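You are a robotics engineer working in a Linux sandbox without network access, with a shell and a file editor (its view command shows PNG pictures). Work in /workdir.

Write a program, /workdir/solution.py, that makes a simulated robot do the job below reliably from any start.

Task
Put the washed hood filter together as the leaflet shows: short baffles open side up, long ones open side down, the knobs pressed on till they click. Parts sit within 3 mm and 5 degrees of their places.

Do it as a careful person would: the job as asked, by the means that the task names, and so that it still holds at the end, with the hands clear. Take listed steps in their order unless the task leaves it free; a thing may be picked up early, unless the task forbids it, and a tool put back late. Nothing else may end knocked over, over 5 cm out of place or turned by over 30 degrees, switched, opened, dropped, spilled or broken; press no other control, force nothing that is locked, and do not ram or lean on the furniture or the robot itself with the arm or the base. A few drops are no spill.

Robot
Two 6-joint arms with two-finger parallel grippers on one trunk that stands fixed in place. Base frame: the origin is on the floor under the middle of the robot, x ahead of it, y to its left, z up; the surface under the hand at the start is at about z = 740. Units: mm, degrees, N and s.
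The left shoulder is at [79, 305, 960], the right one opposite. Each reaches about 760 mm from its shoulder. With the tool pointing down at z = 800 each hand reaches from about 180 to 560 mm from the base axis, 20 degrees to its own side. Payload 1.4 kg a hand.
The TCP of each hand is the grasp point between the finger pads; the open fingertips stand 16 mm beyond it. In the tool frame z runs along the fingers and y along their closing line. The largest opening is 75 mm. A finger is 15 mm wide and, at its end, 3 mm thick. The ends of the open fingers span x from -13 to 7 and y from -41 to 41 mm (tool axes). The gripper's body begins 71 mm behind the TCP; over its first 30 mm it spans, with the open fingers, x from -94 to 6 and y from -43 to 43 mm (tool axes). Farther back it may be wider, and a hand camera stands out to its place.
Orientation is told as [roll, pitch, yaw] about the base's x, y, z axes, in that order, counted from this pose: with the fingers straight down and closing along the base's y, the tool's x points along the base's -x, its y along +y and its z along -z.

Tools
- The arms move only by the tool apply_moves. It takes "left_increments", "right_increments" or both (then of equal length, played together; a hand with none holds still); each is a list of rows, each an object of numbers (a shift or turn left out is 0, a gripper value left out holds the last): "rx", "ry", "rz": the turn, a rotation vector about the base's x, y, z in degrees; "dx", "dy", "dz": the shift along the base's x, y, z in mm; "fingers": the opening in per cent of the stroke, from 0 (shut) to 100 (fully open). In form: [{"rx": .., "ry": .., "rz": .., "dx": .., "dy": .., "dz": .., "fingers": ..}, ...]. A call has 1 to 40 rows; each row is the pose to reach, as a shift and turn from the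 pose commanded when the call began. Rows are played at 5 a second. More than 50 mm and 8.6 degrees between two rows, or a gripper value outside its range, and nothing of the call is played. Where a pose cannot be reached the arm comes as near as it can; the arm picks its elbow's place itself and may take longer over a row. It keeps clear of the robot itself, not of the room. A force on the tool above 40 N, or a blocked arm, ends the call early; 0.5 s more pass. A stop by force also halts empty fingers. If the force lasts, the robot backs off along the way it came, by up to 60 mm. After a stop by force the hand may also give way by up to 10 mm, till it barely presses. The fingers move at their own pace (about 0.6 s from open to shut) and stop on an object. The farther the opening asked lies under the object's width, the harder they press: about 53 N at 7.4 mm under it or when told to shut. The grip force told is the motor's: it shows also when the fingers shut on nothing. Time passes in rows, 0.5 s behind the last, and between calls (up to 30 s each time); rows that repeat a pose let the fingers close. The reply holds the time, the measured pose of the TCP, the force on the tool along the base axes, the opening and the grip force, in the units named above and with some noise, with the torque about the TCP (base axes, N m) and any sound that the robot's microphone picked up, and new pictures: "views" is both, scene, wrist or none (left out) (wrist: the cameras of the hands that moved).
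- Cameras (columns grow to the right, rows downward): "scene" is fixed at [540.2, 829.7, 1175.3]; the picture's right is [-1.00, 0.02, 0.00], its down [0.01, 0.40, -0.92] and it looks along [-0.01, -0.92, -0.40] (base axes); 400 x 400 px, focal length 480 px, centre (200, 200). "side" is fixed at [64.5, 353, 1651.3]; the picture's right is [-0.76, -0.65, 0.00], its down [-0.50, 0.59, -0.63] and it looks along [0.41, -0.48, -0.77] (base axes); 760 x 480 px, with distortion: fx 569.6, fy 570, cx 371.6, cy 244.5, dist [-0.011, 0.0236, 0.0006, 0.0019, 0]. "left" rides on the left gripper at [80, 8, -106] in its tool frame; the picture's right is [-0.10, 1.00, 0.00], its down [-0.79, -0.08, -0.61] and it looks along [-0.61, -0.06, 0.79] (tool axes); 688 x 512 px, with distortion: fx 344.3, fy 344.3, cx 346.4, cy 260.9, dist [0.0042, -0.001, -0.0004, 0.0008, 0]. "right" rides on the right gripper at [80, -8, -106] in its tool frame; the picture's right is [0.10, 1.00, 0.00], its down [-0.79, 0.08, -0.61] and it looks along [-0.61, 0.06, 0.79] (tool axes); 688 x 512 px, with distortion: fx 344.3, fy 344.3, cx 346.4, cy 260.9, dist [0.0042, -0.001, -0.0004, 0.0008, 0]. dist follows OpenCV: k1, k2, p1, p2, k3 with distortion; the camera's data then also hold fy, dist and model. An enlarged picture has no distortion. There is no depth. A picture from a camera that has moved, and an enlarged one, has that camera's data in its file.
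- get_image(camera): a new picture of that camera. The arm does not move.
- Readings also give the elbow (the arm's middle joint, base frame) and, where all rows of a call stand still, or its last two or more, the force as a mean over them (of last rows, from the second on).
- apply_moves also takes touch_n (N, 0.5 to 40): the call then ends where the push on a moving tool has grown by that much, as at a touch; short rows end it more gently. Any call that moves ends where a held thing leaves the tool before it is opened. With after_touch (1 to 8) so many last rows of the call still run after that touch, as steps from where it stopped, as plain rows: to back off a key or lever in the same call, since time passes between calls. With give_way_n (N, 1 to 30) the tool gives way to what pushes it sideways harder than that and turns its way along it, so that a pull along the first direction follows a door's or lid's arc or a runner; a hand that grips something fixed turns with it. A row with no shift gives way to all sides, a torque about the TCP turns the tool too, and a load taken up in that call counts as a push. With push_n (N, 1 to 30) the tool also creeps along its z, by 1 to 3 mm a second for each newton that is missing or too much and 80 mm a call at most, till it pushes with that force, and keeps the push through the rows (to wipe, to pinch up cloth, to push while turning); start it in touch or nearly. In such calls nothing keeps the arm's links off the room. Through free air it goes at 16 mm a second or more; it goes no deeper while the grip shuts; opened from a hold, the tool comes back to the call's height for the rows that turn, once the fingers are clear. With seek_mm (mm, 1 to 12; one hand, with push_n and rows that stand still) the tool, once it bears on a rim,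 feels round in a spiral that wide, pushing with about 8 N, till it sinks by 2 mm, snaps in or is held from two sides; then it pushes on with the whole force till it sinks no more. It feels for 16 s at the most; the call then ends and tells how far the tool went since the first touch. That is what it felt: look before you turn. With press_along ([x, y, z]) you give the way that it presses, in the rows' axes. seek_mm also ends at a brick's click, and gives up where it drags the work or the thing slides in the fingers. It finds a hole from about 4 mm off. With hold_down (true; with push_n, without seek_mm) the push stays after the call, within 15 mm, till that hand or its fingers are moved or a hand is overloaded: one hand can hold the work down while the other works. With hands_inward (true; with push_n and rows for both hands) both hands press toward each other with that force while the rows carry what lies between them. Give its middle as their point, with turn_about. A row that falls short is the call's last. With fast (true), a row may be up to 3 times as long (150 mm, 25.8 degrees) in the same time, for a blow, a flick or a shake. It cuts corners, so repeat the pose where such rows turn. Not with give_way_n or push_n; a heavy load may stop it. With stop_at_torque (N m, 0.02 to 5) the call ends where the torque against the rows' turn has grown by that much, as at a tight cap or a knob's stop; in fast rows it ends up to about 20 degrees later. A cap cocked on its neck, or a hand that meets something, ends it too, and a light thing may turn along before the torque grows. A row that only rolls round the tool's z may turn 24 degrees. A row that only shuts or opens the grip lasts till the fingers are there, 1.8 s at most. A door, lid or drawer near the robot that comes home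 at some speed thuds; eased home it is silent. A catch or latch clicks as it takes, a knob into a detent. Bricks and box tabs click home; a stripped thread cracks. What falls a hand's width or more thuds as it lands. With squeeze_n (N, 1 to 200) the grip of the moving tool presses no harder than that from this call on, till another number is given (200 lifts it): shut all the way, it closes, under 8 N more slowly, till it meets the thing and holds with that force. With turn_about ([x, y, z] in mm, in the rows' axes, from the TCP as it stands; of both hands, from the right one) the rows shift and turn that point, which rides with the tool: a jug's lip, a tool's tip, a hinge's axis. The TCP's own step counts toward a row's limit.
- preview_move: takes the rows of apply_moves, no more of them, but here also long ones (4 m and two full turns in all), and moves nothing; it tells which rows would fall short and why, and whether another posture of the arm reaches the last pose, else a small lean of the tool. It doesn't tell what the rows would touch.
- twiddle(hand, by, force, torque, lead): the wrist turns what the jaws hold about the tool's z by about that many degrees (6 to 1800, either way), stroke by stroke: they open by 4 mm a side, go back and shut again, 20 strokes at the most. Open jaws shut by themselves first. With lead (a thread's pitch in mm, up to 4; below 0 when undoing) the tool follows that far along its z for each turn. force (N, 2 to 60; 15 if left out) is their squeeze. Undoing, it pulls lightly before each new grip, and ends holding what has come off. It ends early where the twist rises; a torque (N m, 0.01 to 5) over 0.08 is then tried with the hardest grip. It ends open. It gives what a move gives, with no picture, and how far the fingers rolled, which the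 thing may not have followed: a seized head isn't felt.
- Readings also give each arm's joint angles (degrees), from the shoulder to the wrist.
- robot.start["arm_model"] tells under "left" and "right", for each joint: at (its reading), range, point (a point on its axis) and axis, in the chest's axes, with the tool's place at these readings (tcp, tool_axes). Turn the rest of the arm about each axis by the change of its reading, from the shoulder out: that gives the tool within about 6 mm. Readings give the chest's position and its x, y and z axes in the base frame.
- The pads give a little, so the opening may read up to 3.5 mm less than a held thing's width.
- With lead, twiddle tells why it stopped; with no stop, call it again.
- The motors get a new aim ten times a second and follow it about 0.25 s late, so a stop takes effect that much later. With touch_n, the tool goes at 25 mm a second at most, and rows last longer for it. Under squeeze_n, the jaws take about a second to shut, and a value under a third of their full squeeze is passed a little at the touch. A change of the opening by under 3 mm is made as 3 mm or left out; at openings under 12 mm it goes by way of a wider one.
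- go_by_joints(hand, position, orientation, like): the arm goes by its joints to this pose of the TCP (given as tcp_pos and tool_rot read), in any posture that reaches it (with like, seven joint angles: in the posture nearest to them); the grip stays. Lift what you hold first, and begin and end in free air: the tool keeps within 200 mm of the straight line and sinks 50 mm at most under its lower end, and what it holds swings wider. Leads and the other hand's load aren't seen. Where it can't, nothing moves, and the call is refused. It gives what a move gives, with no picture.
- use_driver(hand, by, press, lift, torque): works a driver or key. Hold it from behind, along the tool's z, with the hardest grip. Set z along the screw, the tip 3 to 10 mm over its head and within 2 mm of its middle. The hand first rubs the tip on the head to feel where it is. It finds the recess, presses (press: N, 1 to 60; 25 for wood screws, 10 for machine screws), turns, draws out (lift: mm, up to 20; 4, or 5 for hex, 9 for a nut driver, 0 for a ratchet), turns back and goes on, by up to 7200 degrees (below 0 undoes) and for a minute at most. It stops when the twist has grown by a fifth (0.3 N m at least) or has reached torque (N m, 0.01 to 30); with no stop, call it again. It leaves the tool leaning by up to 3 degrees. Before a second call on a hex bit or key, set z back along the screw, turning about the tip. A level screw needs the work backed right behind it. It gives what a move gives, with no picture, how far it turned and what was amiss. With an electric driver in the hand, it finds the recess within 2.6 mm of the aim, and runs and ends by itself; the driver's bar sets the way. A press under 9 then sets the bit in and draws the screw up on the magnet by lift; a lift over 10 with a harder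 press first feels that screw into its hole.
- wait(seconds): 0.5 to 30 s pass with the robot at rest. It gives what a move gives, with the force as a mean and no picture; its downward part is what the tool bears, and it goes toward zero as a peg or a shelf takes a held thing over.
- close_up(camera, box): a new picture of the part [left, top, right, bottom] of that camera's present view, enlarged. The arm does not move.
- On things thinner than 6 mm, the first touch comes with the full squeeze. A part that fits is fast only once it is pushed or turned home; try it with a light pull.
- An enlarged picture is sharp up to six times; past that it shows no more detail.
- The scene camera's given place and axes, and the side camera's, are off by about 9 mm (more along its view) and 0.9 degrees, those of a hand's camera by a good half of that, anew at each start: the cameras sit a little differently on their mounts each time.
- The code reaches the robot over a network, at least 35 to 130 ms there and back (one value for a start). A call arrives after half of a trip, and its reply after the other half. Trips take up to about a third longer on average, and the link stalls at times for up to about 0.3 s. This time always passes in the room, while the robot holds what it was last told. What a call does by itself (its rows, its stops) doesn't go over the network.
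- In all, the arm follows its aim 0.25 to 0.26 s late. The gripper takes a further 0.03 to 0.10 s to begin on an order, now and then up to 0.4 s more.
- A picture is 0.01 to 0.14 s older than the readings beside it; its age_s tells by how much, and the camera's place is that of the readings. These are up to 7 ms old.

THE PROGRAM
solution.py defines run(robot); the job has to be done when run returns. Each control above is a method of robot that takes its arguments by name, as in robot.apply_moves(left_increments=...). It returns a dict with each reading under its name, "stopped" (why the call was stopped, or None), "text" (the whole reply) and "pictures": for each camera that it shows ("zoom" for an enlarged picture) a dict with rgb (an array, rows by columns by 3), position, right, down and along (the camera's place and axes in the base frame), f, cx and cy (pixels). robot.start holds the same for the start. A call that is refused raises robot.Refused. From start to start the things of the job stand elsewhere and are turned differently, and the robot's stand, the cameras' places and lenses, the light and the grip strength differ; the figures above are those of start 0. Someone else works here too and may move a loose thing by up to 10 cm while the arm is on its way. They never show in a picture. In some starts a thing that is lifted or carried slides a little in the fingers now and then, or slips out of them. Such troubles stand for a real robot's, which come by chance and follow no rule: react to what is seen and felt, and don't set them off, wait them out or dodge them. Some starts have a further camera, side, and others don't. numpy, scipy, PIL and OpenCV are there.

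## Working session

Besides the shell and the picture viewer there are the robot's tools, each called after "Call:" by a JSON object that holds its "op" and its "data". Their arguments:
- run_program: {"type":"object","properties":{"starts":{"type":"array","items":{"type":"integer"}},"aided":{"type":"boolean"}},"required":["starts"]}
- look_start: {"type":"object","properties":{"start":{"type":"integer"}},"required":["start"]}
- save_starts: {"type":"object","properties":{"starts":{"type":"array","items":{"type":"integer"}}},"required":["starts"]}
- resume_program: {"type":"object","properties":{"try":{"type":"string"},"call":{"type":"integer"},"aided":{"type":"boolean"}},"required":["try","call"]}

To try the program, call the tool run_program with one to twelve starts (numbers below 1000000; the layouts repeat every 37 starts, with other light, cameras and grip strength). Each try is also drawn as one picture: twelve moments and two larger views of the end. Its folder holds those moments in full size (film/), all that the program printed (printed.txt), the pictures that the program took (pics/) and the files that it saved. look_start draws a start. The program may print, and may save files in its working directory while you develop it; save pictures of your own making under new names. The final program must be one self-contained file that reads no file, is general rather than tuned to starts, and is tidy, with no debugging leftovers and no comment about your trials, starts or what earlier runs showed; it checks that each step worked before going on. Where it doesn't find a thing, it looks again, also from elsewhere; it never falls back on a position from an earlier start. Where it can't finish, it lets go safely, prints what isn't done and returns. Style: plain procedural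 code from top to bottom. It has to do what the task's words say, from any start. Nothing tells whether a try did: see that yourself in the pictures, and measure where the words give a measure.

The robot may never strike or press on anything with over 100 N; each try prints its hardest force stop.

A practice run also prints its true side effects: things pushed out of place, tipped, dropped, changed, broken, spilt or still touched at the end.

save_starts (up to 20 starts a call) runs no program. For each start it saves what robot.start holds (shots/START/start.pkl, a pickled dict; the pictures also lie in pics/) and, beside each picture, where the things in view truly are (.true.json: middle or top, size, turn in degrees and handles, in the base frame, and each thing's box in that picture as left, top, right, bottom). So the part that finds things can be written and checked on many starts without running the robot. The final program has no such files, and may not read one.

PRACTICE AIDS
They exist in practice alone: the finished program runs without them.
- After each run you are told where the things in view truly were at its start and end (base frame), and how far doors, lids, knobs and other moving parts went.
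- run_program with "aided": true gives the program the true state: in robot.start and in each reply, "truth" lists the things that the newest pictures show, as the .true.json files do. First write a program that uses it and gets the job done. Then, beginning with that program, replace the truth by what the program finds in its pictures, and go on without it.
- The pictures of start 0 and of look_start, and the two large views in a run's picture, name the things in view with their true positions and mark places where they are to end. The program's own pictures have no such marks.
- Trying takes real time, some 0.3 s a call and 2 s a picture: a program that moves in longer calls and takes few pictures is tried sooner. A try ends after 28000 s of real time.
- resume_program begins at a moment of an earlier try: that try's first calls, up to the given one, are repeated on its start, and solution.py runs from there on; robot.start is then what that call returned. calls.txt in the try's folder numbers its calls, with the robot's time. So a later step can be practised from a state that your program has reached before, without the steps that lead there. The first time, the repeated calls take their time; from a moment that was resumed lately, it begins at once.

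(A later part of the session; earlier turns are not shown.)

```bash
cd /workdir; cat src/b_vision.py
```

```text
# ---------------------------------------------------------------- fitting shapes to a picture

def shot_of(picture):
    """A hand's picture without its distortion, its colours balanced on the grey of the gripper."""
    up = np.array([picture[axis][2] for axis in ("right", "down", "along")])
    f, centre = picture["f"], np.array([picture["cx"], picture["cy"]]) - 0.5
    lens = [np.array([[f, 0, centre[0]], [0, fy, centre[1]], [0, 0, 1]]) for fy in (picture.get("fy", f), f)]
    maps = cv2.initUndistortRectifyMap(lens[0], np.array(picture.get("dist", [0] * 5), float), None, lens[1],
                                       picture["rgb"].shape[1::-1], cv2.CV_32F)
    rgb = cv2.remap(picture["rgb"], *maps, cv2.INTER_CUBIC, borderMode=cv2.BORDER_REPLICATE)
    cast = np.median(rgb[400:500, 250:430], axis=(0, 1)) + 1
    rgb = np.float32(rgb * (cast.mean() / cast))
    tone = cv2.GaussianBlur(np.log(rgb + 25), (0, 0), 0.7)
    return Record(rgb=rgb, f=f, centre=centre, size=np.array(rgb.shape[1::-1]), up=up, tone=tone,
                  grey=np.clip((0.44 - np.ptp(tone, axis=2)) / 0.2, 0.02, 1))


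def pixels(shot, points):
    return shot.centre + shot.f * points[:, :2] / np.maximum(points[:, 2:], 1)


def in_picture(shot, points):
    u = pixels(shot, points)
    return (points[:, 2] > 15) & (u > 3).all(1) & (u < shot.size - 4).all(1)


def behind(solids, T, points, grow):
    """Which points the bodies at T hide; T and the points are in the camera's axes."""
    back = inv(T)
    rays, hidden = points @ back[:3, :3].T, np.zeros(len(points), bool)
    for s in solids:
        slope = s.planes[:, :3] @ rays.T + 1e-9
        t = -(s.planes @ back[:, 3] - grow)[:, None] / slope
        hidden |= np.where(slope < 0, t, 0).max(0, initial=0) < np.where(slope > 0, t, 1).min(0, initial=1)
    return hidden


def visible(shot, form, T, screens):
    """The edge points that show. Screens are (bodies, pose, margin) that may stand before them."""
    points, rays = apply(T, form.points), form.points - inv(T)[:3, 3]
    front1, front2 = np.sum(rays * form.n1, 1) < 0, np.sum(rays * form.n2, 1) < 0
    crease = front1 & (np.sum(form.n1 * form.n2, 1) < 0.9)
    index = np.flatnonzero(((front1 != front2) | crease) & in_picture(shot, points))
    for solids, place, grow in list(screens) + [(form.solids, T, -0.15)]:
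        index = index[~behind(solids, place, points[index], grow)]
    return index


def edges_of(shot, form, T, index, prior):
    """Where these edge points lie in the picture, and how they move across the edge with the pose."""
    points, along = apply(T, form.points[index]), form.along[index] @ T[:3, :3].T
    depth = points[:, 2:]
    tangent = along[:, :2] - points[:, :2] * along[:, 2:] / depth
    length = norm(tangent, axis=1, keepdims=True) + 1e-9
    tangent /= length
    normal = tangent[:, ::-1] * (-1, 1)
    slope = (np.c_[normal, -np.sum(normal * points[:, :2], 1)[:, None] / depth] * shot.f / depth) @ T[:3, :3]
    J = np.c_[slope, np.radians(np.cross(form.points[index], slope))]
    n1, n2, up = form.n1[index], form.n2[index], shot.up @ T[:3, :3]
    upper, lower = np.where((n1 @ up > n2 @ up)[:, None], [n1, n2], [n2, n1])
    on_top = upper @ up > 0.5
    inward = on_top * np.sign(np.sum(slope * (upper * np.sum(n1 * n2, 1, keepdims=True) - lower), 1))
    weight = form.weight[index] * np.where(on_top, 1, 0.6) * np.minimum(1, length * shot.f / depth)[:, 0]
    leverage = weight * np.sum(J @ inv((J.T * weight) @ J + 30 * inv(prior)) * J, 1)
    return Record(at=pixels(shot, points), tangent=tangent, normal=normal, J=J, weight=weight,
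                  inward=inward[:, None], share=(weight / weight.sum() + leverage / leverage.sum()) / 2)


def contrast(shot, edges, reach):
    """The strength of the picture's edges, every half pixel across each of the shape's edges.

    Where the shape has a top face, an edge counts only as far as that side of it is grey.
    """
    def sample(image, across, along):
        u = (edges.at + along * edges.tangent)[:, None] + across[..., None] * edges.normal[:, None]
        return cv2.remap(image, np.float32(u), None, cv2.INTER_LINEAR, borderMode=cv2.BORDER_REPLICATE)

    across = np.arange(-reach - 0.5, reach + 0.6, 0.5)
    tone = sum(sample(shot.tone, across, k) for k in range(-2, 3)) / 5
    grey = np.where(edges.inward, sample(shot.grey, across[1:-1] + 2 * edges.inward, 0), 1)
    return norm(tone[:, 2:] - tone[:, :-2], axis=2), grey


def rough_fit(shot, form, T, prior, screens, seed):
    """The best of many poses drawn round T."""
    random = np.random.default_rng(seed)
    edges = edges_of(shot, form, T, random.permutation(visible(shot, form, T, screens))[:500], prior)
    spread = np.sqrt(np.sum(edges.J @ prior * edges.J, 1))
    reach = int(np.clip(3 * np.percentile(spread, 95), 8, 60))
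    strength, grey = contrast(shot, edges, reach)
    strength = np.float32(grey * strength / (strength + 0.08))
    tries = random.normal(size=(4000, 6)) @ np.linalg.cholesky(prior).T
    for blur in np.geomspace(reach / 6, 0.8, 7):
        ridge = cv2.GaussianBlur(strength, (0, 1), 2 * blur) - cv2.GaussianBlur(strength, (0, 1), 8 * blur)
        ridge[:, [0, -1]] = 0
        column = np.clip(np.rint(2 * (tries @ edges.J.T + reach)), 0, 4 * reach).astype(int)
        score = ridge[np.arange(len(ridge)), column] @ edges.share
        score = score / max(score.max(), 1e-6) - 0.01 * np.sum(tries @ inv(prior) * tries, 1)
        best = tries[np.argsort(-score)[:50]]
        near = inv((edges.J.T * edges.share) @ edges.J / (0.6 * blur) ** 2 + 4 * inv(prior))
        tries = np.vstack([best, np.repeat(best, 20, 0) + random.normal(size=(1000, 6)) @ np.linalg.cholesky(near).T])
    return T @ twist(best[0])


def fine_fit(shot, form, T, expected, prior, screens):
    """Draws the shape's edges onto the picture's. Gives the pose, a score, and the pose's covariance."""
    for reach, widths in ((6, np.geomspace(3, 1.2, 8)), (4, (1.2, 1, 0.8, 0.7, 0.6, 0.6))):
        index = visible(shot, form, T, screens)
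        if len(index) < 12:
            return Record(pose=T, score=0, covariance=prior)
        edges = edges_of(shot, form, T, index, prior)
        strength, grey = contrast(shot, edges, reach)
        a, b, c = strength[:, :-2], strength[:, 1:-1], strength[:, 2:]
        vertex = np.clip(0.5 * (a - c) / np.minimum(a - 2 * b + c, -1e-9), -0.5, 0.5)
        offset = 0.5 * (np.arange(1, 4 * reach) + vertex) - reach
        clear = np.maximum(b - 0.012, 0) * ((b > a) & (b >= c))
        clear = grey[:, 1:-1] * clear / (clear + 0.04)
        step, gone = np.zeros(6), between(expected, T)
        for width in widths:
            miss = offset - (edges.J @ step)[:, None]
            match = clear * np.exp(-0.5 * (miss / width) ** 2)
            total = match.sum(1) + 1e-9
            weighted = edges.J.T * edges.weight * total / (total + 0.25) / (2 * width) ** 2
            covariance = inv(weighted @ edges.J + inv(prior))
            step += covariance @ (weighted @ (np.sum(match * miss, 1) / total) - inv(prior) @ (step + gone))
        T = T @ twist(step)
    match = (clear * np.exp(-0.5 * miss ** 2)).max(1)
    return Record(pose=T, score=match @ edges.share, covariance=covariance)


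def fit(shot, form, T, prior, screens=()):
    if len(visible(shot, form, T, screens)) < 12:
        return Record(pose=T, score=0, covariance=prior)
    starts = [T] + [rough_fit(shot, form, T, prior, screens, seed) for seed in range(2)]
    fits = [fine_fit(shot, form, start, T, 4 * prior, screens) for start in starts]
    return max(fits, key=lambda f: f.score - 0.006 * between(T, f.pose) @ inv(prior) @ between(T, f.pose))


def camera_mount(reply, hand):
    """Where the camera sits on the tool, measured from the fingertips in its own picture."""
    picture = reply["pictures"][hand]
    left, _, right = np.linalg.svd(np.c_[picture["right"], picture["down"], picture["along"]])
    camera = pose(picture["position"])
    camera[:3, :3] = left @ right
    tips = shape(finger_solids(reply[hand + "_width"]), 2)
    tips.weight *= np.clip((tips.points[:, 2] + 30) / 30, 1e-3, 1)
    shot, T = shot_of(picture), inv(camera) @ read_tool(reply, hand)
    shot.up = T[:3, 2]
    return inv(fit(shot, tips, T, np.diag(np.square([4, 4, 5, 0.08, 0.08, 0.08]))).pose)


# ---------------------------------------------------------------- spotting things by their colour

CELL = 2.5
GRID = np.stack(np.meshgrid(np.arange(170, 830, CELL), np.arange(-650, 700, CELL), indexing="ij"), -1)
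SHOWS_AT = {"frame": 14, "short": 7, "long": 12.8, "bar": 5.5, "knob": 14}   # height of the face seen from above

def zones(kind, x, y):
    """The parts of a thing's outline seen from above: those on it and those round it."""
    x, y, (length, width, _) = np.abs(x), np.abs(y), SHAPES[kind].high
    if kind == "knob":
        return [np.hypot(x, y) < 9], [np.abs(np.hypot(x, y) - 22) < 4]
    if kind == "frame":
        return ([(np.abs(x - 83) < 13) & (y < 125), (np.abs(y - 132) < 7) & (x < 90)],
                [(np.abs(x - 116) < 8) & (y < 140), (np.abs(y - 157) < 8) & (x < 100)])
    on = y < width - 3
    return ([on & (x < length - 3), on & (np.abs(x - length + 9) < 6)],
            [(np.abs(y - width - 9) < 4) & (x < length), on & (np.abs(x - length - 9) < 6)])


def stencil(kind, yaw):
    half = int(norm(SHAPES[kind].high[:2]) / CELL) + 10
    x, y = np.mgrid[-half:half + 1, -half:half + 1] * CELL
    c, s = np.cos(np.radians(yaw)), np.sin(np.radians(yaw))
    on, around = zones(kind, c * x + s * y, c * y - s * x)
    return [np.float32(sum(z / z.sum() for z in group) / len(group) / 2) for group in (on, around)]


def from_above(shot, eye, height, screens):
    """The picture laid onto a level plane: how metallic and how dark each cell is, zero where unseen."""
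    points = apply(inv(eye), np.c_[GRID.reshape(-1, 2), np.full(GRID.size // 2, height)])
    seen = in_picture(shot, points) & (norm(points, axis=1) < 2.2 * (eye[2, 3] - height))
    for solids, place, grow in screens:
        seen[seen] = ~behind(solids, place, points[seen], grow)
    u = pixels(shot, points).reshape(GRID.shape).astype(np.float32)
    rgb = cv2.remap(cv2.GaussianBlur(shot.rgb, (0, 0), 1), u, None, cv2.INTER_LINEAR) + np.float32(1)
    seen, light = seen.reshape(GRID.shape[:2]), rgb.max(2)
    dark = np.clip((0.55 - light / (np.median(light[seen]) if seen.any() else 255)) / 0.1, -1, 1)
    metal = np.minimum(np.clip((rgb.min(2) / light - 0.75) / 0.06, -1, 1), -dark)
    return np.float32(metal * seen), np.float32(dark * seen), np.float32(seen)


def spot(shot, eye, kind, screens, least, unseen=0):
    """Level poses at which the picture shows something like this kind of thing, each with a score.

    Up to a third of the outline that is out of sight counts as unseen: 1 for it, -1 against it.
    """
    def under(layer, weights):
        return cv2.filter2D(layer, -1, weights, borderType=cv2.BORDER_CONSTANT)

    metal, dark, seen = from_above(shot, eye, REST_Z + SHOWS_AT[kind], screens)
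    yaws = [0] if kind == "knob" else np.arange(-90, 90, 2 if kind == "bar" else 4)
    scores = []
    for yaw in yaws:
        on, around = stencil(kind, yaw)
        inside = under(np.maximum(dark, np.minimum(metal, 0)) if kind == "knob" else metal, on)
        score = inside - under(dark if kind == "knob" else metal, around)
        if unseen:
            score += unseen * np.minimum(1 - under(seen, on + around), 0.33)
        scores.append(score * (inside > 0.15))
    best, which, found = np.max(scores, 0), np.argmax(scores, 0), []
    while best.max() > least and len(found) < 8:
        cell = np.unravel_index(best.argmax(), best.shape)
        T = pose((*GRID[cell], REST_Z), (0, 0, yaws[which[cell]]))
        found.append((best[cell], T))
        best[(np.abs((GRID - GRID[cell]) @ T[:2, :2]) < SHAPES[kind].high[:2] + 12).all(2)] = 0
    return found


# ---------------------------------------------------------------- what is known, and how well

# An arm's error: its base's pose, its joints' zeros, their sag and play under weight, and its tool's pose.
ARM_SPREAD = np.r_[4, 4, 4, 0.6, 0.6, 0.6, [1.5] * 6, [0.15] * 6, [0.2] * 6, 3, 3, 3, 1.5, 1.5, 1.5]
ARM_DRIFT = np.r_[[0] * 24, 0.5, 0.5, 0.5, 0.1, 0.1, 0.1]    # what 200 mm of travel add to it
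ARM_RATTLE = 0.12 * (np.arange(30) == 6)                     # no weight takes up the first joint's play
ON_TRAY = (15, 15, 0.3, 0.2, 0.1, 6)


def begin(robot):
    kinds = ["frame"] + [kind for kind, places in PLACES.items() for _ in places]
    things = [Record(kind=kind, form=SHAPES[kind], pose=None, home=None, holder=None, place=None,
                     lost=True, fast=False, slot=np.arange(6) + 60 + 6 * i) for i, kind in enumerate(kinds)]
    arms = {hand: Record(slot=np.arange(30) + 30 * i, mount=camera_mount(robot.start, hand), slack=np.zeros(6),
                         command=None, clarity=0.6, last_look=read_tool(robot.start, hand)) for i, hand in enumerate(HANDS)}
    spread = np.r_[ARM_SPREAD, ARM_SPREAD, np.ones(6 * len(things))]
    return Record(robot=robot, reply=robot.start, heard="", arms=arms, things=things, frame=things[0],
                  state=np.zeros(len(spread)), covariance=np.diag(spread ** 2))


def joints(job, hand):
    return joints_for(hand, read_tool(job.reply, hand))


def tool(job, hand, q=None, state=None):
    """The true pose of the tool at these readings of the joints."""
    q = joints(job, hand) if q is None else q
    base, zero, sag, play, tip = (job.state if state is None else state)[job.arms[hand].slot].reshape(5, 6)
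    root, torques = pose(shoulder(hand)), gravity_torques(hand, q)
    q = q + zero + sag * torques + play * np.tanh(torques / 0.1)
    return root @ twist(base) @ inv(root) @ forward(hand, q) @ twist(tip)


def aim(job, hand, T):
    """The readings of the joints at which the tool truly is at T."""
    q = joints_for(hand, T)
    for _ in range(2):
        q = joints_for(hand, forward(hand, q) @ inv(tool(job, hand, q)) @ T)
    return q


def camera(job, hand, state=None):
    return tool(job, hand, state=state) @ job.arms[hand].mount


def where(job, thing, state=None):
    """A thing's pose in the base frame. Its own pose is kept in the axes of its holder: a hand or the frame."""
    own = thing.pose if state is None else thing.pose @ twist(state[thing.slot])
    if thing.holder == "frame":
        return where(job, job.frame, state) @ own
    return tool(job, thing.holder, state=state) @ own if thing.holder else own


def suppose(job, thing, T, spread, holder=None):
    """Forgets what was known about a thing's pose and starts anew from T."""
    thing.pose, thing.holder, thing.lost = T, holder, False
    job.covariance[thing.slot] = job.covariance[:, thing.slot] = 0
    doubt(job, thing, spread)


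def doubt(job, thing, spread):
    job.covariance[thing.slot, thing.slot] += np.square(spread) * (1, 1, 1, 1, 1, thing.kind != "knob") + 1e-3


def lose(job, thing):
    """Keeps only the pose at which a thing was last believed to be."""
    thing.pose, thing.holder, thing.place, thing.lost = where(job, thing), None, None, True


def known(job):
    return [thing for thing in job.things if not (thing.lost or thing.holder == "frame" and job.frame.lost)]


def covers(job, thing, point, margin=8):
    """Whether a point lies over or under a thing that stands upright."""
    T = where(job, thing)
    return bool((np.abs(apply(inv(T), (*point[:2], T[2, 3]))[:2]) < thing.form.high[:2] + margin).all())


def listen(job, reply):
    job.heard += "".join(line for line in reply["text"].splitlines() if line.startswith("heard"))
    return reply


def photo(job, hand):
    arm, now = job.arms[hand], read_tool(job.reply, hand)
    travel = min(norm(between(arm.last_look, now) * (1, 1, 1, 3, 3, 3)) / 200 + 0.05, 2)
    job.covariance[arm.slot, arm.slot] += travel * ARM_DRIFT ** 2 + ARM_RATTLE ** 2
    arm.last_look = now
    shot = shot_of(listen(job, job.robot.get_image(camera=hand))["pictures"][hand])
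    shot.hand = hand
    return shot


def screens_in(job, shot, things, grow=0.7):
    back = inv(camera(job, shot.hand))
    return ([(hand_solids(job.reply[hand + "_width"]), back @ tool(job, hand), 1.5) for hand in HANDS]
            + [(thing.form.solids, back @ where(job, thing), grow) for thing in things])


def track(job, shot, thing, found=None, leeway=30):
    """Looks for a thing where it is expected, at most about leeway beside that, and learns from the fit."""
    def view(state):
        return inv(camera(job, shot.hand, state)) @ where(job, thing, state)

    arm = job.arms[shot.hand]
    expected, J = view(job.state), np.zeros((6, len(job.state)))
    for i in {*thing.slot, *job.frame.slot, *arm.slot, *job.arms.get(thing.holder, arm).slot}:
        J[:, i] = between(expected, view(job.state + 0.01 * (np.arange(len(job.state)) == i))) / 0.01
    ray = np.r_[inv(expected)[:3, 3], 0, 0, 0]
    blur = np.diag(np.square([0.15, 0.15, 0.15, 0.1, 0.1, 0.1]))
    blur += np.outer(ray, ray) * (0.002 if thing is job.frame else 0.005) ** 2
    spread = J @ job.covariance @ J.T
    if found is None:
        beside = np.diag([1, 1, 1, 0, 0, 1.5]) - np.outer(ray, ray) / (ray @ ray)
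        screens = screens_in(job, shot, [other for other in known(job) if other is not thing])
        found = fit(shot, thing.form, expected, inv(inv(spread + 4 * blur) + beside / leeway ** 2), screens)
    surprise, total = between(expected, found.pose), spread + found.covariance + blur
    if found.score < 0.62 * arm.clarity or surprise @ inv(total) @ surprise > 45:
        return False
    if thing is job.frame:
        arm.clarity += 0.2 * (found.score + 0.04 - arm.clarity)
    gain = job.covariance @ J.T @ inv(total)
    job.state += gain @ surprise
    job.covariance -= gain @ total @ gain.T
    for other in job.things:
        if other.pose is not None:
            other.pose = other.pose @ twist(job.state[other.slot])
        job.state[other.slot] = 0
    return True


def find_frame(job, shot):
    """Enters the frame if the picture shows it. The camera may still be tilted some degrees from its reading."""
    frame, screens, spots = job.frame, screens_in(job, shot, []), []
    for tilt in (-6, -3, 0, 3, 6):
        eye = camera(job, shot.hand) @ spin(x=tilt)
        spots += [(score, inv(eye) @ T, T) for score, T in spot(shot, eye, "frame", screens, 0.4)]
    inside = [thing for thing in job.things if thing.holder == "frame"]
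    prior = np.diag(np.square([10, 10, 12, 3, 3, 3]))
    for _, seen_at, T in sorted(spots, key=lambda s: -s[0])[:6]:
        if frame.pose is not None and T[:3, 0] @ frame.pose[:3, 0] < 0:
            seen_at, T = seen_at @ spin(z=180), T @ spin(z=180)
        found = Record(pose=seen_at)
        for spread in (prior, prior / 9):
            contents = [(thing.form.solids, found.pose @ thing.pose, 0.7) for thing in inside]
            found = fit(shot, frame.form, found.pose, spread, screens + contents)
        if found.score > 0.68 * job.arms[shot.hand].clarity:
            suppose(job, frame, T, (40, 40, 0.3, 0.2, 0.1, 8) if frame.pose is None else (40, 40, 2, 1, 1, 8))
            frame.lost = not track(job, shot, frame, found)
            if not frame.lost:
                return


def enter_parts(job, shot):
    """Enters the parts, not seen before, that the picture shows lying on their trays."""
    eye, screens, spots = camera(job, shot.hand), screens_in(job, shot, []), []
    for kind in PLACES:
        least, unseen = {"bar": (0.68, 0.5), "knob": (0.7, 0)}.get(kind, (0.76, -1))
        spots += [(score, kind, T) for score, T in spot(shot, eye, kind, screens, least, unseen)]
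    for _, kind, T in sorted(spots, key=lambda s: -s[0]):
        there = [thing for thing in known(job) if covers(job, thing, T[:3, 3])]
        new = [thing for thing in job.things if thing.kind == kind and thing.pose is None]
        if there and there[0].kind == kind and there[0].holder is None:
            track(job, shot, there[0])
        elif new and not there:
            suppose(job, new[0], T, ON_TRAY)
            if not track(job, shot, new[0], leeway=3):
                new[0].pose, new[0].lost = None, True


def find_again(job, shot, thing):
    """Enters a lost part if the picture shows it, lying in any way, among what is not otherwise explained."""
    def merit(found):
        T = eye @ found.pose
        taken = any(norm(between(T, where(job, other))[:3]) < 12 for other in known(job) if other is not job.frame)
        return found.score - 0.06 * (T[2, 2] < 0.7) - taken

    eye, kind = camera(job, shot.hand), thing.kind
    others = [other for other in known(job) if kind != "knob" or other.kind == "knob"]
    spots = spot(shot, eye, kind, screens_in(job, shot, others, 4), 0.6, 0.5)
    guesses = [thing.pose] + [T @ lying(kind, turn) for _, T in spots[:3] for turn in [pose()] + TIPPED[kind]]
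    prior = np.diag(np.square((5, 5, 5, 12, 8, 0.1) if kind == "knob" else (8, 5, 5, 8, 3, 3)))
    screens = screens_in(job, shot, known(job))
    found = max((fit(shot, thing.form, inv(eye) @ T, prior, screens) for T in guesses), key=merit)
    if merit(found) > 0.75 * job.arms[shot.hand].clarity:
        suppose(job, thing, eye @ found.pose, (5, 5, 5, 5, 5, 5))
        track(job, shot, thing, found)
```

```bash
cd /workdir; cat src/d_job.py; cat dev/wrap.py dev/extra.py dev/ed.py dev/exp_seek.py
```

```text
# ---------------------------------------------------------------- looking round

def look_at(job, hand, point, distance=300, facing=0.3):
    park(job, OTHER[hand])
    travel(job, hand, view_pose(job, hand, np.array([*point[:2], REST_Z + 10]), distance, facing), 75)
    shot = photo(job, hand)
    shot.has_frame = not job.frame.lost and track(job, shot, job.frame)
    return shot


def search(job, thing, near, hands=HANDS):
    """Looks for a thing that is not where it was expected, from near to far."""
    hands = [hand for hand in hands if not held_by(job, hand)]
    points = sorted(((x, y) for x in (330, 450, 570, 680) for y in range(-510, 600, 170)), key=lambda p: norm(p - near[:2]))
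    views = [(hand, near) for hand in sorted(hands, key=lambda hand: -SIDE[hand] * near[1]) if SIDE[hand] * near[1] > -150]
    views += [(hand, point) for point in points for hand in hands if SIDE[hand] * point[1] >= 0]
    for hand, point in views:
        shot = look_at(job, hand, point)
        if thing is job.frame:
            find_frame(job, shot)
        elif thing.pose is None:
            enter_parts(job, shot)
        else:
            find_again(job, shot, thing)
        if not thing.lost:
            return True
    return False


def survey(job):
    """Finds the frame, learns both arms' errors from it, and finds the parts. Gives what it misses."""
    frame = job.frame
    for hand in HANDS:
        if frame.lost or not look_at(job, hand, frame.pose[:3, 3], 330).has_frame:
            frame.lost = True
            if not search(job, frame, np.array([550, 40]) if frame.pose is None else frame.pose[:3, 3], [hand]):
                return [frame]
        x, y = frame.pose[:2, 3]
        look_at(job, hand, (x, y), 230, 1)
        enter_parts(job, look_at(job, hand, (x - 210, y), 320))
        for ahead in (390, 500, 610):
            beside = [t.pose[1, 3] for t in known(job) if t.kind in ("short", "long") and (t.pose[1, 3] - y) * SIDE[hand] > 0]
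            enter_parts(job, look_at(job, hand, (ahead, np.mean(beside or [y + 350 * SIDE[hand]])), 320))
    for thing in job.things:
        alike = [other.pose[:3, 3] for other in known(job) if other.kind == thing.kind]
        if thing.lost and not search(job, thing, max(alike or [frame.pose[:3, 3]], key=lambda p: p[0]) + (30, 0, 0)):
            return [thing]
        thing.home = thing.pose
    return []


def sight(job, hand, thing):
    """Finds a lying thing again from close by, or else gives it up as lost."""
    shot = photo(job, hand)
    if thing is not job.frame:
        track(job, shot, job.frame)
    if not track(job, shot, thing):
        lose(job, thing)
    return not thing.lost


def sits(job, thing, place):
    """Whether a part is seen to be in its place."""
    T = inv(job.frame.pose @ place) @ where(job, thing)
    return (np.abs(T[:3, 3]) < (3.2, 3.2, 3.8)).all() and (np.abs(T[1:3, 0]) < 0.04).all() and T[2, 2] > 0.985


# ---------------------------------------------------------------- handling parts

def approach(job, thing, plan, opening):
    """Brings the open fingers to the planned pose at a thing, looking twice on the way."""
    hand = plan.hand
    park(job, OTHER[hand])
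    travel(job, hand, raised(drawn_back(where(job, thing) @ plan.grasp, 20), 30), opening)
    for distance in (20, 0):
        doubt(job, thing, (2, 2, 0.3, 0.3, 0.3, 0.5))
        if not sight(job, hand, thing):
            return False
        settle(job, hand, drawn_back(where(job, thing) @ plan.grasp, distance), 1.5, 3)
    return True


def holds(job, plan):
    width = job.reply[plan.hand + "_width"]
    return width > 0.3 and abs(width + 1 - plan.width) < 4


def let_go(job, thing, plan):
    """Opens the fingers a little and draws them back, to where the camera sees the part."""
    hand = plan.hand
    set_fingers(job, hand, plan.width + FREE_GAP[thing.kind])
    out = drawn_back(tool(job, hand), 22)
    back = -35 * np.r_[(out @ job.arms[hand].mount)[:2, 2], 0] * (thing.kind != "bar")
    move(job, hand, straight(tool(job, hand), out) + [raised(out, 18), at_safe_height(job, hand, pose(back) @ raised(out, 18))])


def pick(job, thing, plan):
    if not approach(job, thing, plan, plan.width + PICK_GAP[thing.kind]):
        return False
    set_fingers(job, plan.hand, 0)
    if not holds(job, plan):
        let_go(job, thing, plan)
        doubt(job, thing, (3, 3, 2, 3, 2, 2))
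        return False
    missed = between(plan.grasp, inv(where(job, thing)) @ tool(job, plan.hand)) * (1, 0, 1, 0, 1, 0)
    suppose(job, thing, inv(plan.grasp @ twist(missed)), (3, 1, 2.5, 1.5, 3, 1.2), plan.hand)
    return True


def line_up(job, thing, plan, goal, height, eyes):
    """Brings the held part this high over its goal, which is given in the frame's axes.

    False if the frame is not seen.
    """
    blind = 0
    for _ in range(6):
        shots = [photo(job, eye) for eye in eyes]
        if not any([track(job, shot, job.frame) for shot in shots]):
            blind += 1
            if blind == 3:
                return False
            doubt(job, job.frame, (4, 4, 0, 0, 0, 1.5))
        elif not any([track(job, shot, thing) for shot in shots]):
            doubt(job, thing, (6, 1, 4, 2, 8, 1))
        else:
            target = raised(job.frame.pose @ goal, height)
            off = between(target, where(job, thing))
            if norm(off[:2]) < 1.2 and -1.5 < off[2] < 5 and abs(off[5]) * thing.form.high[0] < 70 and norm(off[3:5]) < 2.5:
                break
            settle(job, plan.hand, raised(target, np.clip(off[2] - 1, 0, 2.5)) @ inv(thing.pose), 1.1, 2)
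            doubt(job, thing, (0.3, 0, 0.3, 0, 0.3, 0))
        if not holds(job, plan):
            break
    return True


def lower(job, hand, T):
    """Lowers the tool to T. Where something bars the way, it takes the pressure off and gives False."""
    move(job, hand, straight(tool(job, hand), T, 5))
    if 2 < tool(job, hand)[2, 3] - T[2, 3] < 9:
        bear(job, hand, tool(job, hand), (0, 0, -2.5))
        relax(job, hand)
    down = tool(job, hand)[2, 3] - T[2, 3] < 4.5
    if not down:
        relax(job, hand)
    return down


def press_on(job, hand, T):
    """Slides the held knob onto its stud and presses ever harder until it clicks, with the tool at T."""
    settle(job, hand, raised(T, 11.5), 1, 3)
    job.heard = ""
    move(job, hand, straight(tool(job, hand), raised(T, 1.5), 4))
    for newtons in range(4, 30, 4):
        bear(job, hand, tool(job, hand), (0, 0, -newtons))
        off = (tool(job, hand) - T)[:3, 3]
        if "snap" in job.heard or norm(off[:2]) > 7 or off[2] < -12 or newtons > 4 and off[2] > 3.5:
            break
    relax(job, hand)
    return "snap" in job.heard


def put_in(job, thing, plan):
    """Sets the held part into the frame, trying again where it rides up on something."""
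    hand, kind, goal = plan.hand, thing.kind, plan.goal
    height = (26 if kind in ("short", "long") else 42) - goal[2, 3]
    eyes = [hand, OTHER[hand]] if kind == "bar" else [hand]
    inward = -1.4 * np.sign(goal[1, 3]) if kind == "short" and abs(goal[1, 3]) > 90 else 0
    for x, y in ((0, 0), (0, 0), (-1.3, 0), (1.3, 0), (0, -1.3), (0, 1.3), (0, 0)):
        aimed = pose((x, y + inward, 0)) @ goal
        hover = raised(job.frame.pose @ aimed, height + 10) @ inv(thing.pose)
        if norm((hover - tool(job, hand))[:2, 3]) > 15:
            travel(job, hand, hover)
            if kind == "bar" and holds(job, plan):
                ends = apply(job.frame.pose @ goal, [(x, 0, 15) for x in (-110, 110)])
                travel(job, eyes[1], view_pose(job, eyes[1], max(ends, key=lambda p: p[1] * SIDE[eyes[1]]), 250, 1), 75)
        else:
            move(job, hand, straight(tool(job, hand), hover))
        if holds(job, plan) and not line_up(job, thing, plan, aimed, height, eyes):
            job.frame.lost = True
            if search(job, job.frame, job.frame.pose[:3, 3]):
                park(job, OTHER[hand])
                continue
            job.frame.lost = False
        if not holds(job, plan):
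            return
        seat = job.frame.pose @ aimed @ inv(thing.pose)
        if press_on(job, hand, seat) if kind == "knob" else lower(job, hand, seat):
            thing.fast = kind == "knob"
            break
        doubt(job, thing, (1, 0.3, 1, 1, 2, 0.5))
    else:
        goal = inv(job.frame.pose) @ where(job, thing)
    suppose(job, thing, goal, (1.5, 1.5, 1.5, 2, 1.2, 0.7), "frame")
    doubt(job, job.frame, (1, 1, 0, 0, 0, 0.3))
    let_go(job, thing, plan)
    if not thing.fast:
        sight(job, eyes[-1], thing)
    park(job, OTHER[hand])


def put_by(job, thing, plan):
    """Sets the held part down beside the frame."""
    hand, goal = plan.hand, job.frame.pose @ plan.goal
    travel(job, hand, raised(goal, 15) @ inv(thing.pose))
    if holds(job, plan):
        shot = photo(job, hand)
        track(job, shot, job.frame)
        track(job, shot, thing)
        lower(job, hand, goal @ inv(thing.pose))
        suppose(job, thing, goal, (3, 3, 1, 1, 1, 2))
        let_go(job, thing, plan)
        if goal[2, 2] > 0.99:
            sight(job, hand, thing)
        else:
            lose(job, thing)


def carry(job, thing, plan):
    inside = covers(job, job.frame, plan.goal[:3, 3])
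    plan.goal = inv(job.frame.pose) @ plan.goal
    if pick(job, thing, plan):
        (put_in if inside else put_by)(job, thing, plan)
    if thing.holder in HANDS:
        lose(job, thing)


def drag(job, thing, plan):
    """Draws a thing nearer with the tips of the open fingers, pulling harder as long as it does not follow."""
    hand, distance = plan.hand, norm(plan.pull)
    if not approach(job, thing, plan, plan.opening):
        return
    start, way, gone, newtons = where(job, thing) @ plan.grasp, plan.pull / distance, 0, 0
    for _ in range(int(distance / 10) + 7):
        bear(job, hand, pose(way * min(gone + 20, distance + 9)) @ start, newtons * way)
        before, gone = gone, (tool(job, hand) - start)[:3, 3] @ way
        newtons += 2 * (gone - before < 10)
        if gone > distance + 3 or newtons > 16:
            break
    relax(job, hand)
    move(job, hand, straight(tool(job, hand), raised(pose(-4 * way) @ tool(job, hand), 50)))
    thing.pose = pose(way * max(gone - 6, 0)) @ thing.pose
    lose(job, thing)


# ---------------------------------------------------------------- the job

def fill(job, kind, place):
    """Brings a part of this kind to the place. True once it is seen to sit there."""
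    loose = [thing for thing in job.things if thing.kind == kind and thing.place is None]
    thing = min(loose, key=lambda t: where(job, t)[0, 3] - 1000 * covers(job, job.frame, where(job, t)[:3, 3]))
    for _ in range(10):
        if thing.lost and not search(job, thing, thing.pose[:3, 3]):
            return False
        start = where(job, thing)
        if thing.fast if kind == "knob" else sits(job, thing, place):
            suppose(job, thing, inv(job.frame.pose) @ start, (1, 1, 1, 1, 1, 0.5), "frame")
            thing.place = place
            return True
        plan = route(job, thing, start, place) if start[2, 2] > 0.7 else righting_plan(job, thing)
        if plan.price > 8 and kind in ("short", "long") and not covers(job, job.frame, start[:3, 3]):
            pull = drag_plan(job, thing, place)
            if pull.price < plan.price and (start[2, 2] > 0.7 or plan.price == np.inf):
                drag(job, thing, pull)
                continue
        if plan.price == np.inf:
            return False
        carry(job, thing, plan)
    return False


def review(job, kind):
    """Looks whether all parts of this kind still sit in their places; those that do not are given up as lost."""
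    doubtful = [thing for thing in job.things if thing.kind == kind and not thing.fast]
    for hand in sorted(HANDS, key=lambda hand: norm(tool(job, hand)[:2, 3] - job.frame.pose[:2, 3])):
        if doubtful:
            shot = look_at(job, hand, job.frame.pose[:3, 3], 270)
            doubtful = [thing for thing in doubtful if not (track(job, shot, thing) and sits(job, thing, thing.place))]
    for thing in doubtful:
        lose(job, thing)
    return not doubtful


def assemble(job):
    """Does the leaflet's steps in their order. Gives what could not be done, or None."""
    for thing in survey(job):
        return f"a part ({thing.kind}) was not found, so nothing is assembled"
    plan = frame_drag_plan(job)
    if norm(plan.pull) > 0:
        drag(job, job.frame, plan)
        if not search(job, job.frame, job.frame.pose[:3, 3]):
            return "the frame was not found again, so nothing is assembled"
    for kind, places in PLACES.items():
        parts = [thing for thing in job.things if thing.kind == kind]
        supply = np.mean([thing.home[:3, 3] for thing in parts], axis=0)
        for _ in range(3):
            for place in sorted(places, key=lambda P: -norm((job.frame.pose @ P)[:3, 3] - supply)):
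                if not any(thing.place is place for thing in parts) and not fill(job, kind, place):
                    return f"a part ({kind}) could not be put in its place; the steps after it are left undone"
            if review(job, kind):
                break
    return None


def run(robot):
    job = begin(robot)
    trouble = assemble(job)
    for hand in HANDS:
        park(job, hand)
    print(f"Not done: {trouble}." if trouble else "The filter is assembled.")
"""dev wrapper: logs calls, tracks and plans"""
import sys, pickle, time, traceback, numpy as np, cv2
np.set_printoptions(precision=1,suppress=True,linewidth=200)
class Proxy:
    def __init__(s,robot,log):
        s.r=robot; s.start=robot.start; s.Refused=robot.Refused; s.log=log; s.n=0; s.keep('start',{},robot.start)
    def keep(s,name,kw,r):
        d=dict(r); d['pictures']={c:{**p,'rgb':cv2.imencode('.png',p['rgb'],[cv2.IMWRITE_PNG_COMPRESSION,1])[1]} for c,p in (r.get('pictures') or {}).items() if c in('left','right','zoom')}
        s.log['calls'].append((name,kw,d))
    def __getattr__(s,name):
        def f(**kw):
            if s.n>s.log.get('cap',750): raise SystemError('call cap')
            t0=time.time(); r=getattr(s.r,name)(**kw); s.log.setdefault('dt',[]).append((name,time.time()-t0,r.get('t'))); s.n+=1; s.keep(name,kw,r)
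            if r.get('stopped'): s.log['say'](f"   STOP {r['stopped']}")
            for l in r.get('text','').splitlines():
                if not l.startswith(('stops so far','stopped in','left_','right_','chest','t:','taken','left joints','right joints')) and l.strip(): s.log['say']('   TEXT '+l[:260]); continue
                if 'sound' in l.lower() or 'click' in l.lower() or 'thud' in l.lower(): s.log['say']('   HEARD '+l[:150])
            return r
        return f
def instrument(m,log,robot):
    say=log['say']; G={}
    def wrap(name,before=None,after=None):
        f=getattr(m,name,None)
        if f is None: return
        def g(*a,**k):
            if before: before(*a,**k)
            r=f(*a,**k)
            if after: after(r,*a,**k)
            return r
        setattr(m,name,g)
    nm=lambda job,t:f"{t.kind}{[i for i,x in enumerate(job.things) if x is t][0]}"
    wrap('begin',after=lambda r,*a:log.__setitem__('job',r))
    wrap('fit',after=lambda r,shot,form,T,prior,screens=():G.update(fit=(r,T,prior,screens)))
    def tr(r,job,shot,thing,found=None,*a,**k):
        f,T,prior,scr=G['fit']; f=found or f; d=m.between(T,f.pose)
        log['tracks'].append(dict(call=robot.n,kind=thing.kind,name=nm(job,thing),T0=T,T=f.pose,score=f.score,ok=r,prior=prior,cov=f.covariance,held=thing.holder if thing.holder in m.HANDS else None,hand=shot.hand,scr=[(s,p,g) for s,p,g in scr],world=m.where(job,thing),frame=job.frame.pose,state=job.state.copy()))
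        if f.score>0 or thing is not job.frame: say(f"     #{len(log['tracks'])-1} {shot.hand[0]} {nm(job,thing)}{'*' if thing.holder in m.HANDS else ''} {'ok' if r else 'NO'} {f.score:.2f} {d if found is None else 'new'}")
    wrap('track',after=tr)
    def snap(r,job,hand): log.setdefault('snaps',{})[robot.n]=pickle.dumps(dict(things=[{k:v for k,v in vars(t).items() if k!='form'} for t in job.things],state=job.state,cov=np.float32(job.covariance) if any(t.lost for t in job.things) else None))
    wrap('photo',after=snap)
    def st(r,job,hand,T,*a,**k): say(f"    settle n={robot.n-G['n']} {m.between(T,m.tool(job,hand))[:3]@T[:3,:3].T}")
    wrap('settle',lambda *a,**k:G.update(n=robot.n),st)
    def gdesc(g): return f"g={g[:3,3]} z={g[:3,2]*10}"
    inframe=lambda job,t:m.between(job.frame.pose,m.where(job,t))
    wrap('pick',lambda job,t,p:say(f" pick {p.hand} {nm(job,t)} at {m.where(job,t)[:3,3]} up={m.where(job,t)[2,2]:.2f} {gdesc(p.grasp)} price {p.price:.1f}"),lambda r,job,t,p:say(f"  picked {r} w={job.reply[p.hand+'_width']}"))
    for n in('put_in','put_by'): wrap(n,lambda job,t,p,n=n:say(f" {n} {nm(job,t)} to {p.goal[:3,3]} final={p.final}"),lambda r,job,t,p:say(f"  put {inframe(job,t)} lost={t.lost} holder={t.holder}"))
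    def lu(r,job,t,p,goal,h,*a): say(f"   lined {r} "+str(m.between(m.raised(job.frame.pose@goal,h),m.where(job,t)))+" sd "+str(np.sqrt(np.diag(job.covariance)[t.slot])))
    wrap('line_up',after=lu)
    off=lambda job,hand,T:(m.tool(job,hand)-T)[:3,3]
    wrap('lower',after=lambda r,job,hand,T:say(f"   lowered {r} {off(job,hand,T)} F={job.reply[hand+'_wrist_force']}"))
    wrap('press_on',after=lambda r,job,hand,T:say(f"   pressed {r} {off(job,hand,T)} F={job.reply[hand+'_wrist_force']}"))
    wrap('bear',after=lambda r,job,hand,T,F:say(f"    bear {np.array(F)} {off(job,hand,T)} F={job.reply[hand+'_wrist_force']}"))
    wrap('drag',lambda job,t,p:say(f" drag {p.hand} {nm(job,t)} at {t.pose[:3,3]} by {p.pull} price {p.price:.1f}"))
    wrap('search',lambda job,t,near,*a:say(f" SEARCH {nm(job,t)} near {near}"),lambda r,job,t,*a:say(f"  FOUND {r} {m.between(np.eye(4),m.where(job,t)) if r else ''}"))
    wrap('fill',lambda job,k,P,*a:say(f"FILL {k} {P[:3,3]} t={job.reply['t']:.0f}"),lambda r,*a:log['res'].append(bool(r)))
    wrap('review',after=lambda r,job,k:say(f"REVIEW {k} {r} "+' '.join(str(m.between(t.place,t.pose)[:3]) for t in job.things if t.kind==k and t.place is not None)))
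    wrap('survey',after=lambda r,job:say(f"SURVEY {len(r)} "+' '.join(f"{t.kind[0]}{t.pose[:2,3].round()}" for t in m.known(job))))
def go(m,robot,entry=None):
    log=dict(calls=[],tracks=[],res=[]); out=open('trace.txt','w',buffering=1); t0=time.time()
    px=None
    log['say']=lambda s:print(f"{px.n if px else 0:4d} {s}",file=out)
    px=Proxy(robot,log); instrument(m,log,px)
    try: (entry or m.run)(px)
    except Exception: log['say'](traceback.format_exc()); print(traceback.format_exc()[-600:])
    finally:
        print('res',''.join('+' if r else '-' for r in log['res']),'calls',px.n,'real',round(time.time()-t0),'in calls',round(sum(d[1] for d in log.get('dt',[]))),'cpu',round(time.process_time())); log.pop('say'); job=log.pop('job',None)
        if job is not None: job.robot=None; job.reply=None; log['job']=job
        pickle.dump(log,open('log.pkl','wb'))
_search=search
def search(job,thing,near,*a):
    job.searches=getattr(job,'searches',0)+1
    if job.searches>14: raise SystemError('too many searches')
    job.views=0
    r=_search(job,thing,near,*a); job.views=-999
    return r
_look_at=look_at
def look_at(job,*a,**k):
    job.views=getattr(job,'views',-999)+1
    if job.views>7: raise SystemError('search too long')
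    return _look_at(job,*a,**k)
A,B,C,D=['/workdir/src/'+x for x in('a_geometry.py','b_vision.py','c_motion.py','d_job.py')]
W='/workdir/dev/wrap.py'
def sub(f,a,b):
    s=open(f).read(); assert s.count(a)>=1,(f,a); open(f,'w').write(s.replace(a,b))
def cut(f,a,b,new):
    s=open(f).read(); i=s.index(a); j=s.index(b,i) if b else len(s); open(f,'w').write(s[:i]+new+s[j:])
import sys; sys.path.insert(0,'/workdir/dev')
import main as m, numpy as np, pickle
from main import *
np.set_printoptions(precision=1,suppress=True,linewidth=200)
def run(robot):
    r=robot.wait(seconds=1)
    hand=min(m.HANDS,key=lambda h:r[h+'_tcp_pos'][2])
    job=Record(robot=robot,reply=r,heard='',state=np.zeros(60),things=[],arms={h:Record(slot=np.arange(30)+30*i,slack=np.zeros(6),command=None) for i,h in enumerate(HANDS)})
    T0=raised(tool(job,hand),-11.5); out=np.r_[(T0[:3,3]-shoulder(hand))[:2],0]; out/=norm(out); side=np.cross((0,0,1),out)
    rel=lambda:np.array([out,side,(0,0,1)])@(tool(job,hand)-T0)[:3,3]
    def B(T):
        s=''
        for i,(a,b) in enumerate(((-3,0),(5,0),(-5,1.5),(5,-1.5),(-5,-1.5),(5,3),(-5,3),(5,-3),(-5,-3))):
            high=tool(job,hand)[2,3]-T[2,3]-(1.5 if i==0 else 0)
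            move(job,hand,straight(tool(job,hand),pose(a*out+b*side+(0,0,high))@T,2.5),force=(0,0,-4)); s+=str(rel())
            if tool(job,hand)[2,3]-T[2,3]<4.5: return True,s
        return False,s
    def A(T):
        move(job,hand,[raised(tool(job,hand),-1.5)],force=(0,0,-3)); s=str(rel())
        q=joints(job,hand); d=(forward(hand,q+yielding(hand,q,(0,0,-1)))-forward(hand,q))[:3,3]; d/=norm(d)
        send(job,hand,[{'dz':0.}]*5,seek_mm=4,push_n=8,press_along=[float(x) for x in d]); s+=str(rel())+str(turn_of(tool(job,hand)@inv(T0)))+str(job.reply['stopped'])[25:70]
        send(job,hand,[{'dz':0.}]); job.arms[hand].command=joints(job,hand)
        return tool(job,hand)[2,3]-T[2,3]<4.5,s
    for name,f in (('B',B),('A',A)):
      for a,b in ((0,0),(2.5,0),(-2.5,0),(0,2),(0,-2),(2,2),(-2,-2),(-2,2),(2,-2)):
        T=pose(a*out+b*side)@T0
        move(job,hand,straight(tool(job,hand),raised(T,17),5)); settle(job,hand,pose(-3*out*(name=='B'))@raised(T,11.5),1,3); t=job.reply['t']
        ok,s=f(T); print(name,a,b,ok,round(job.reply['t']-t),s.replace('  ',' '),job.heard,flush=True)
        bear_down(job,hand,0)
        if job.heard: return
        move(job,hand,straight(tool(job,hand),raised(tool(job,hand),14),5))
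```

```bash
cd /workdir; cat dev/dbg.py dev/rows.py dev/pv.py; grep -n "STOP\|TEXT" runs/013_start0/trace.txt | head -30; grep -n "STOP\|TEXT" runs/013_start9/trace.txt | head; grep -n -A22 " drag .*frame" runs/013_start14/trace.txt | head -50
```

```text
import main as m, numpy as np, cv2, pickle, time
np.set_printoptions(precision=2,suppress=True,linewidth=170)
def draw(shot,items,scale=1,gamma=1):
    im=np.uint8(255*np.clip(shot.rgb[:,:,::-1]/255,0,1)**gamma); im=cv2.resize(im,None,fx=scale,fy=scale,interpolation=cv2.INTER_CUBIC)
    for form,T,scr,col in items:
        i=m.visible(shot,form,T,scr); u=m.pixels(shot,m.apply(T,form.points[i]))
        for q in (u+.5)*scale-.5: cv2.circle(im,(int(q[0]*16),int(q[1]*16)),9,col,-1,cv2.LINE_AA,4)
    return im
def grid(ims,n,name='/workdir/dev/m.png'):
    ims=list(ims)
    while len(ims)%n: ims.append(ims[0]*0)
    cv2.imwrite(name,np.vstack([np.hstack(ims[i:i+n]) for i in range(0,len(ims),n)]))
_L={}
def load(run):
    if run not in _L: _L[run]=pickle.load(open(f'/workdir/runs/{run}/log.pkl','rb'))
    return _L[run]
def picture(L,n):
    p=dict(list(L['calls'][n][2]['pictures'].values())[0]); p['rgb']=cv2.imdecode(p['rgb'],1); return p
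def show(run,ids,crop=None,scale=1,n=2,gamma=.8,both=True,flip=True):
    ims=[]
    for i in ids:
        r,i=i if isinstance(i,tuple) else (run,i)
        L=load(r); t=L['tracks'][i]; shot=m.shot_of(picture(L,t['call'])); items=[]
        for u in L['tracks']:
            if u['call']==t['call'] and (u is t or both and u['ok']): items.append((m.SHAPES[u['kind']],u['T'],u['scr'],(0,255,0) if u is t else (255,255,0)))
        im=draw(shot,items,scale,gamma)
        if crop: im=im[int(crop[1]*scale):int(crop[3]*scale),int(crop[0]*scale):int(crop[2]*scale)]
        if flip: im=im[::-1,::-1].copy()
        cv2.putText(im,f"#{i} {t['score']:.2f}",(5,18),0,.6,(0,255,255),2); ims.append(im)
    grid(ims,n)
def plot(x,y,title='',c=None,xl=None,yl=None,size=(240,200),line=False):
    x=np.array(x,float);y=np.array(y,float); W,H=size; im=np.full((H,W,3),255,np.uint8)
    xl=xl or (x.min()-1e-6,x.max()+1e-6); yl=yl or (y.min()-1e-6,y.max()+1e-6)
    X=lambda v:int((v-xl[0])/(xl[1]-xl[0])*(W-10)+5); Y=lambda v:int(H-5-(v-yl[0])/(yl[1]-yl[0])*(H-10))
    cv2.line(im,(X(0),0),(X(0),H),(200,200,200)); cv2.line(im,(0,Y(0)),(W,Y(0)),(200,200,200)); cv2.rectangle(im,(0,0),(W-1,H-1),(0,0,0))
    c=np.zeros(len(x)) if c is None else (np.array(c)-np.min(c))/(np.ptp(c)+1e-9)
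    for a,b,k in zip(x,y,c): cv2.circle(im,(X(a),Y(b)),2,(int(255*(1-k)),0,int(255*k)),-1)
    cv2.putText(im,title,(3,12),0,.4,(0,100,0),1); return im
def refit(run,ids,crop=None,scale=1,n=2,form=None):
    ims=[];L=load(run)
    for i in ids:
        t=L['tracks'][i]; shot=m.shot_of(picture(L,t['call'])); F=form or m.SHAPES[t['kind']]; f=m.fit(shot,F,t['T0'],t['prior'],t['scr'])
        im=draw(shot,[(F,f.pose,t['scr'],(0,255,0))],scale,.9); print(i,round(f.score,2),m.between(t['T0'],f.pose),np.sqrt(np.diag(t['prior'])))
        if crop: im=im[int(crop[1]*scale):int(crop[3]*scale),int(crop[0]*scale):int(crop[2]*scale)]
        im=im[::-1,::-1].copy(); cv2.putText(im,f"#{i} {f.score:.2f}",(5,18),0,.6,(0,255,255),2); ims.append(im)
    grid(ims,n)
def at(run,n):
    L=load(run); job=L['job']; k=n
    while 'left_tcp_pos' not in L['calls'][k][2]: k-=1
    job.reply=L['calls'][k][2]; shot=m.shot_of(picture(L,n)); shot.hand=L['calls'][n][1]['camera']
    return job,shot
def photos(run): return [n for n,c in enumerate(load(run)['calls']) if c[0]=='get_image']
from dbg import *
import sys
L=load(sys.argv[1])
for n in map(int,sys.argv[2:]):
    name,kw,r=L['calls'][n]
    if name!='apply_moves': print(n,name); continue
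    h='left' if 'left_increments' in kw else 'right'; R=kw[h+'_increments']; w=R[-1]
    print(n,h[0],len(R),np.round([w.get(k,0) for k in('dx','dy','dz','rx','ry','rz')],1),r[h+'_tcp_pos'],r[h+'_tool_rot'],'q',m.joints_for(h,m.read_tool(r,h)).round(0),'F',r[h+'_wrist_force'],(r['stopped'] or '')[25:50])
from dbg import *
import sys
run=sys.argv[1]; L=load(run); ims=[]
P=photos(run)
for n in map(int,sys.argv[2:]):
    n=min(P,key=lambda p:abs(p-n)); shot=m.shot_of(picture(L,n))
    im=draw(shot,[(m.SHAPES[u['kind']],u['T'],u['scr'],(0,255,0) if u['ok'] else (0,0,255)) for u in L['tracks'] if u['call']==n and u['score']>0],1,.85)[::-1,::-1].copy()
    cv2.putText(im,f"{run} {n}",(5,18),0,.6,(0,255,255),2); ims.append(im)
grid(ims,2)
147: 118    STOP stopped in row 6 (left hand): the arm was blocked; the commanded pose is now the measured one
152: 122    STOP stopped in row 4 (left hand): the arm was blocked; the commanded pose is now the measured one
153: 122    TEXT left hand out of reach, approached as far as the arm can: row 3 (row 3: the arm can't take that pose from this posture; short by 11.0 mm and 2.0 degrees)
253: 216    STOP stopped in row 6 (left hand): the force on the tool passed its limit at 40 N (the readings are from after the stop); the commanded pose is now the measured one
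292: 252    STOP stopped in row 6 (left hand): the arm was blocked; the commanded pose is now the measured one
491: 431    STOP stopped in row 1 (right hand): the arm was blocked (hand on something outside); the commanded pose is now the measured one
210: 181    TEXT left hand out of reach, approached as far as the arm can: row 1 (row 1: the arm can't take that pose from this posture; short by 11.0 mm and 2.0 degrees)
211: 182    STOP stopped in row 1 (left hand): the arm was blocked (hand on something outside); the commanded pose is now the measured one
215: 185    STOP stopped in row 4 (left hand): the arm was blocked (hand on something outside); the commanded pose is now the measured one
216: 185    TEXT left hand out of reach, approached as far as the arm can: row 3 (row 3: the arm can't take that pose from this posture; short by 19.0 mm and 4.0 degrees)
48:  26  drag left frame0 at [611.2 106.8 743.4] by [-20.   -0.6   0.1] price 0.9
49-  29      #44 l frame0 ok 0.58 [ 0.6  2.3 -0.4  0.   0.1  0.4]
50-  32     settle n=3 [-0.5  0.1 -1.1]
51-  33      #45 l frame0 ok 0.52 [-0.4  1.8  0.6  0.  -0.1  0.1]
52-  34     settle n=1 [-0.3  1.1  0.2]
53-  35     bear [-0. -0.  0.] [14.4 -0.  -1.9] F=[6.9, -1.9, -0.8]
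54-  36     bear [-2.  -0.1  0. ] [18.6 -0.5 -2.4] F=[6.9, -1.3, -0.3]
55-  37     bear [-4.  -0.1  0. ] [19.2 -1.2 -2.1] F=[12.2, -2.3, -1.8]
56-  38     bear [-6.  -0.2  0. ] [18.5 -1.9 -2.2] F=[11.2, -1.3, -0.2]
57-  39     bear [-8.  -0.2  0. ] [17.6 -2.5 -2.8] F=[-0.7, 5.1, 1.2]
58-  40     bear [-10.   -0.3   0.1] [16.6 -3.7 -2.4] F=[10.9, 1.2, 3.1]
59-  41     bear [-12.   -0.3   0.1] [14.6 -4.9 -2.5] F=[10.2, 2.1, 2.7]
60-  42     bear [-14.   -0.4   0.1] [13.6 -6.  -2.7] F=[9.6, 3.0, 3.1]
61-  43     bear [-16.   -0.4   0.1] [12.3 -6.8 -2.8] F=[12.3, 0.5, 3.8]
62-  44     bear [0 0 0] [5.4 2.4 0.1] F=[-9.5, 3.5, 1.3]
63-  45  SEARCH frame0 near [600.1 109.  743.6]
64-  47      #46 l frame0 ok 0.63 new
65-  47   FOUND True [606.2 107.3 744.1  -0.3   0.4   2.3]
66-  47 FILL short [   0.  -104.1    3.5] t=124
67-  47  pick left short1 at [405.5 440.8 744.1] up=1.00 g=[ 32.1 -16.2  20.4] z=[-6.4  0.  -7.7] price 1.8
68-  49      #48 l short1 ok 0.75 [-3.7 -3.4  1.9  0.6  0.6  0.1]
69-  50     settle n=1 [-0.4 -0.1  0.4]
70-  51      #50 l short1 ok 0.76 [ 0.  -1.   0.1 -0.4 -0.1  0.1]
```

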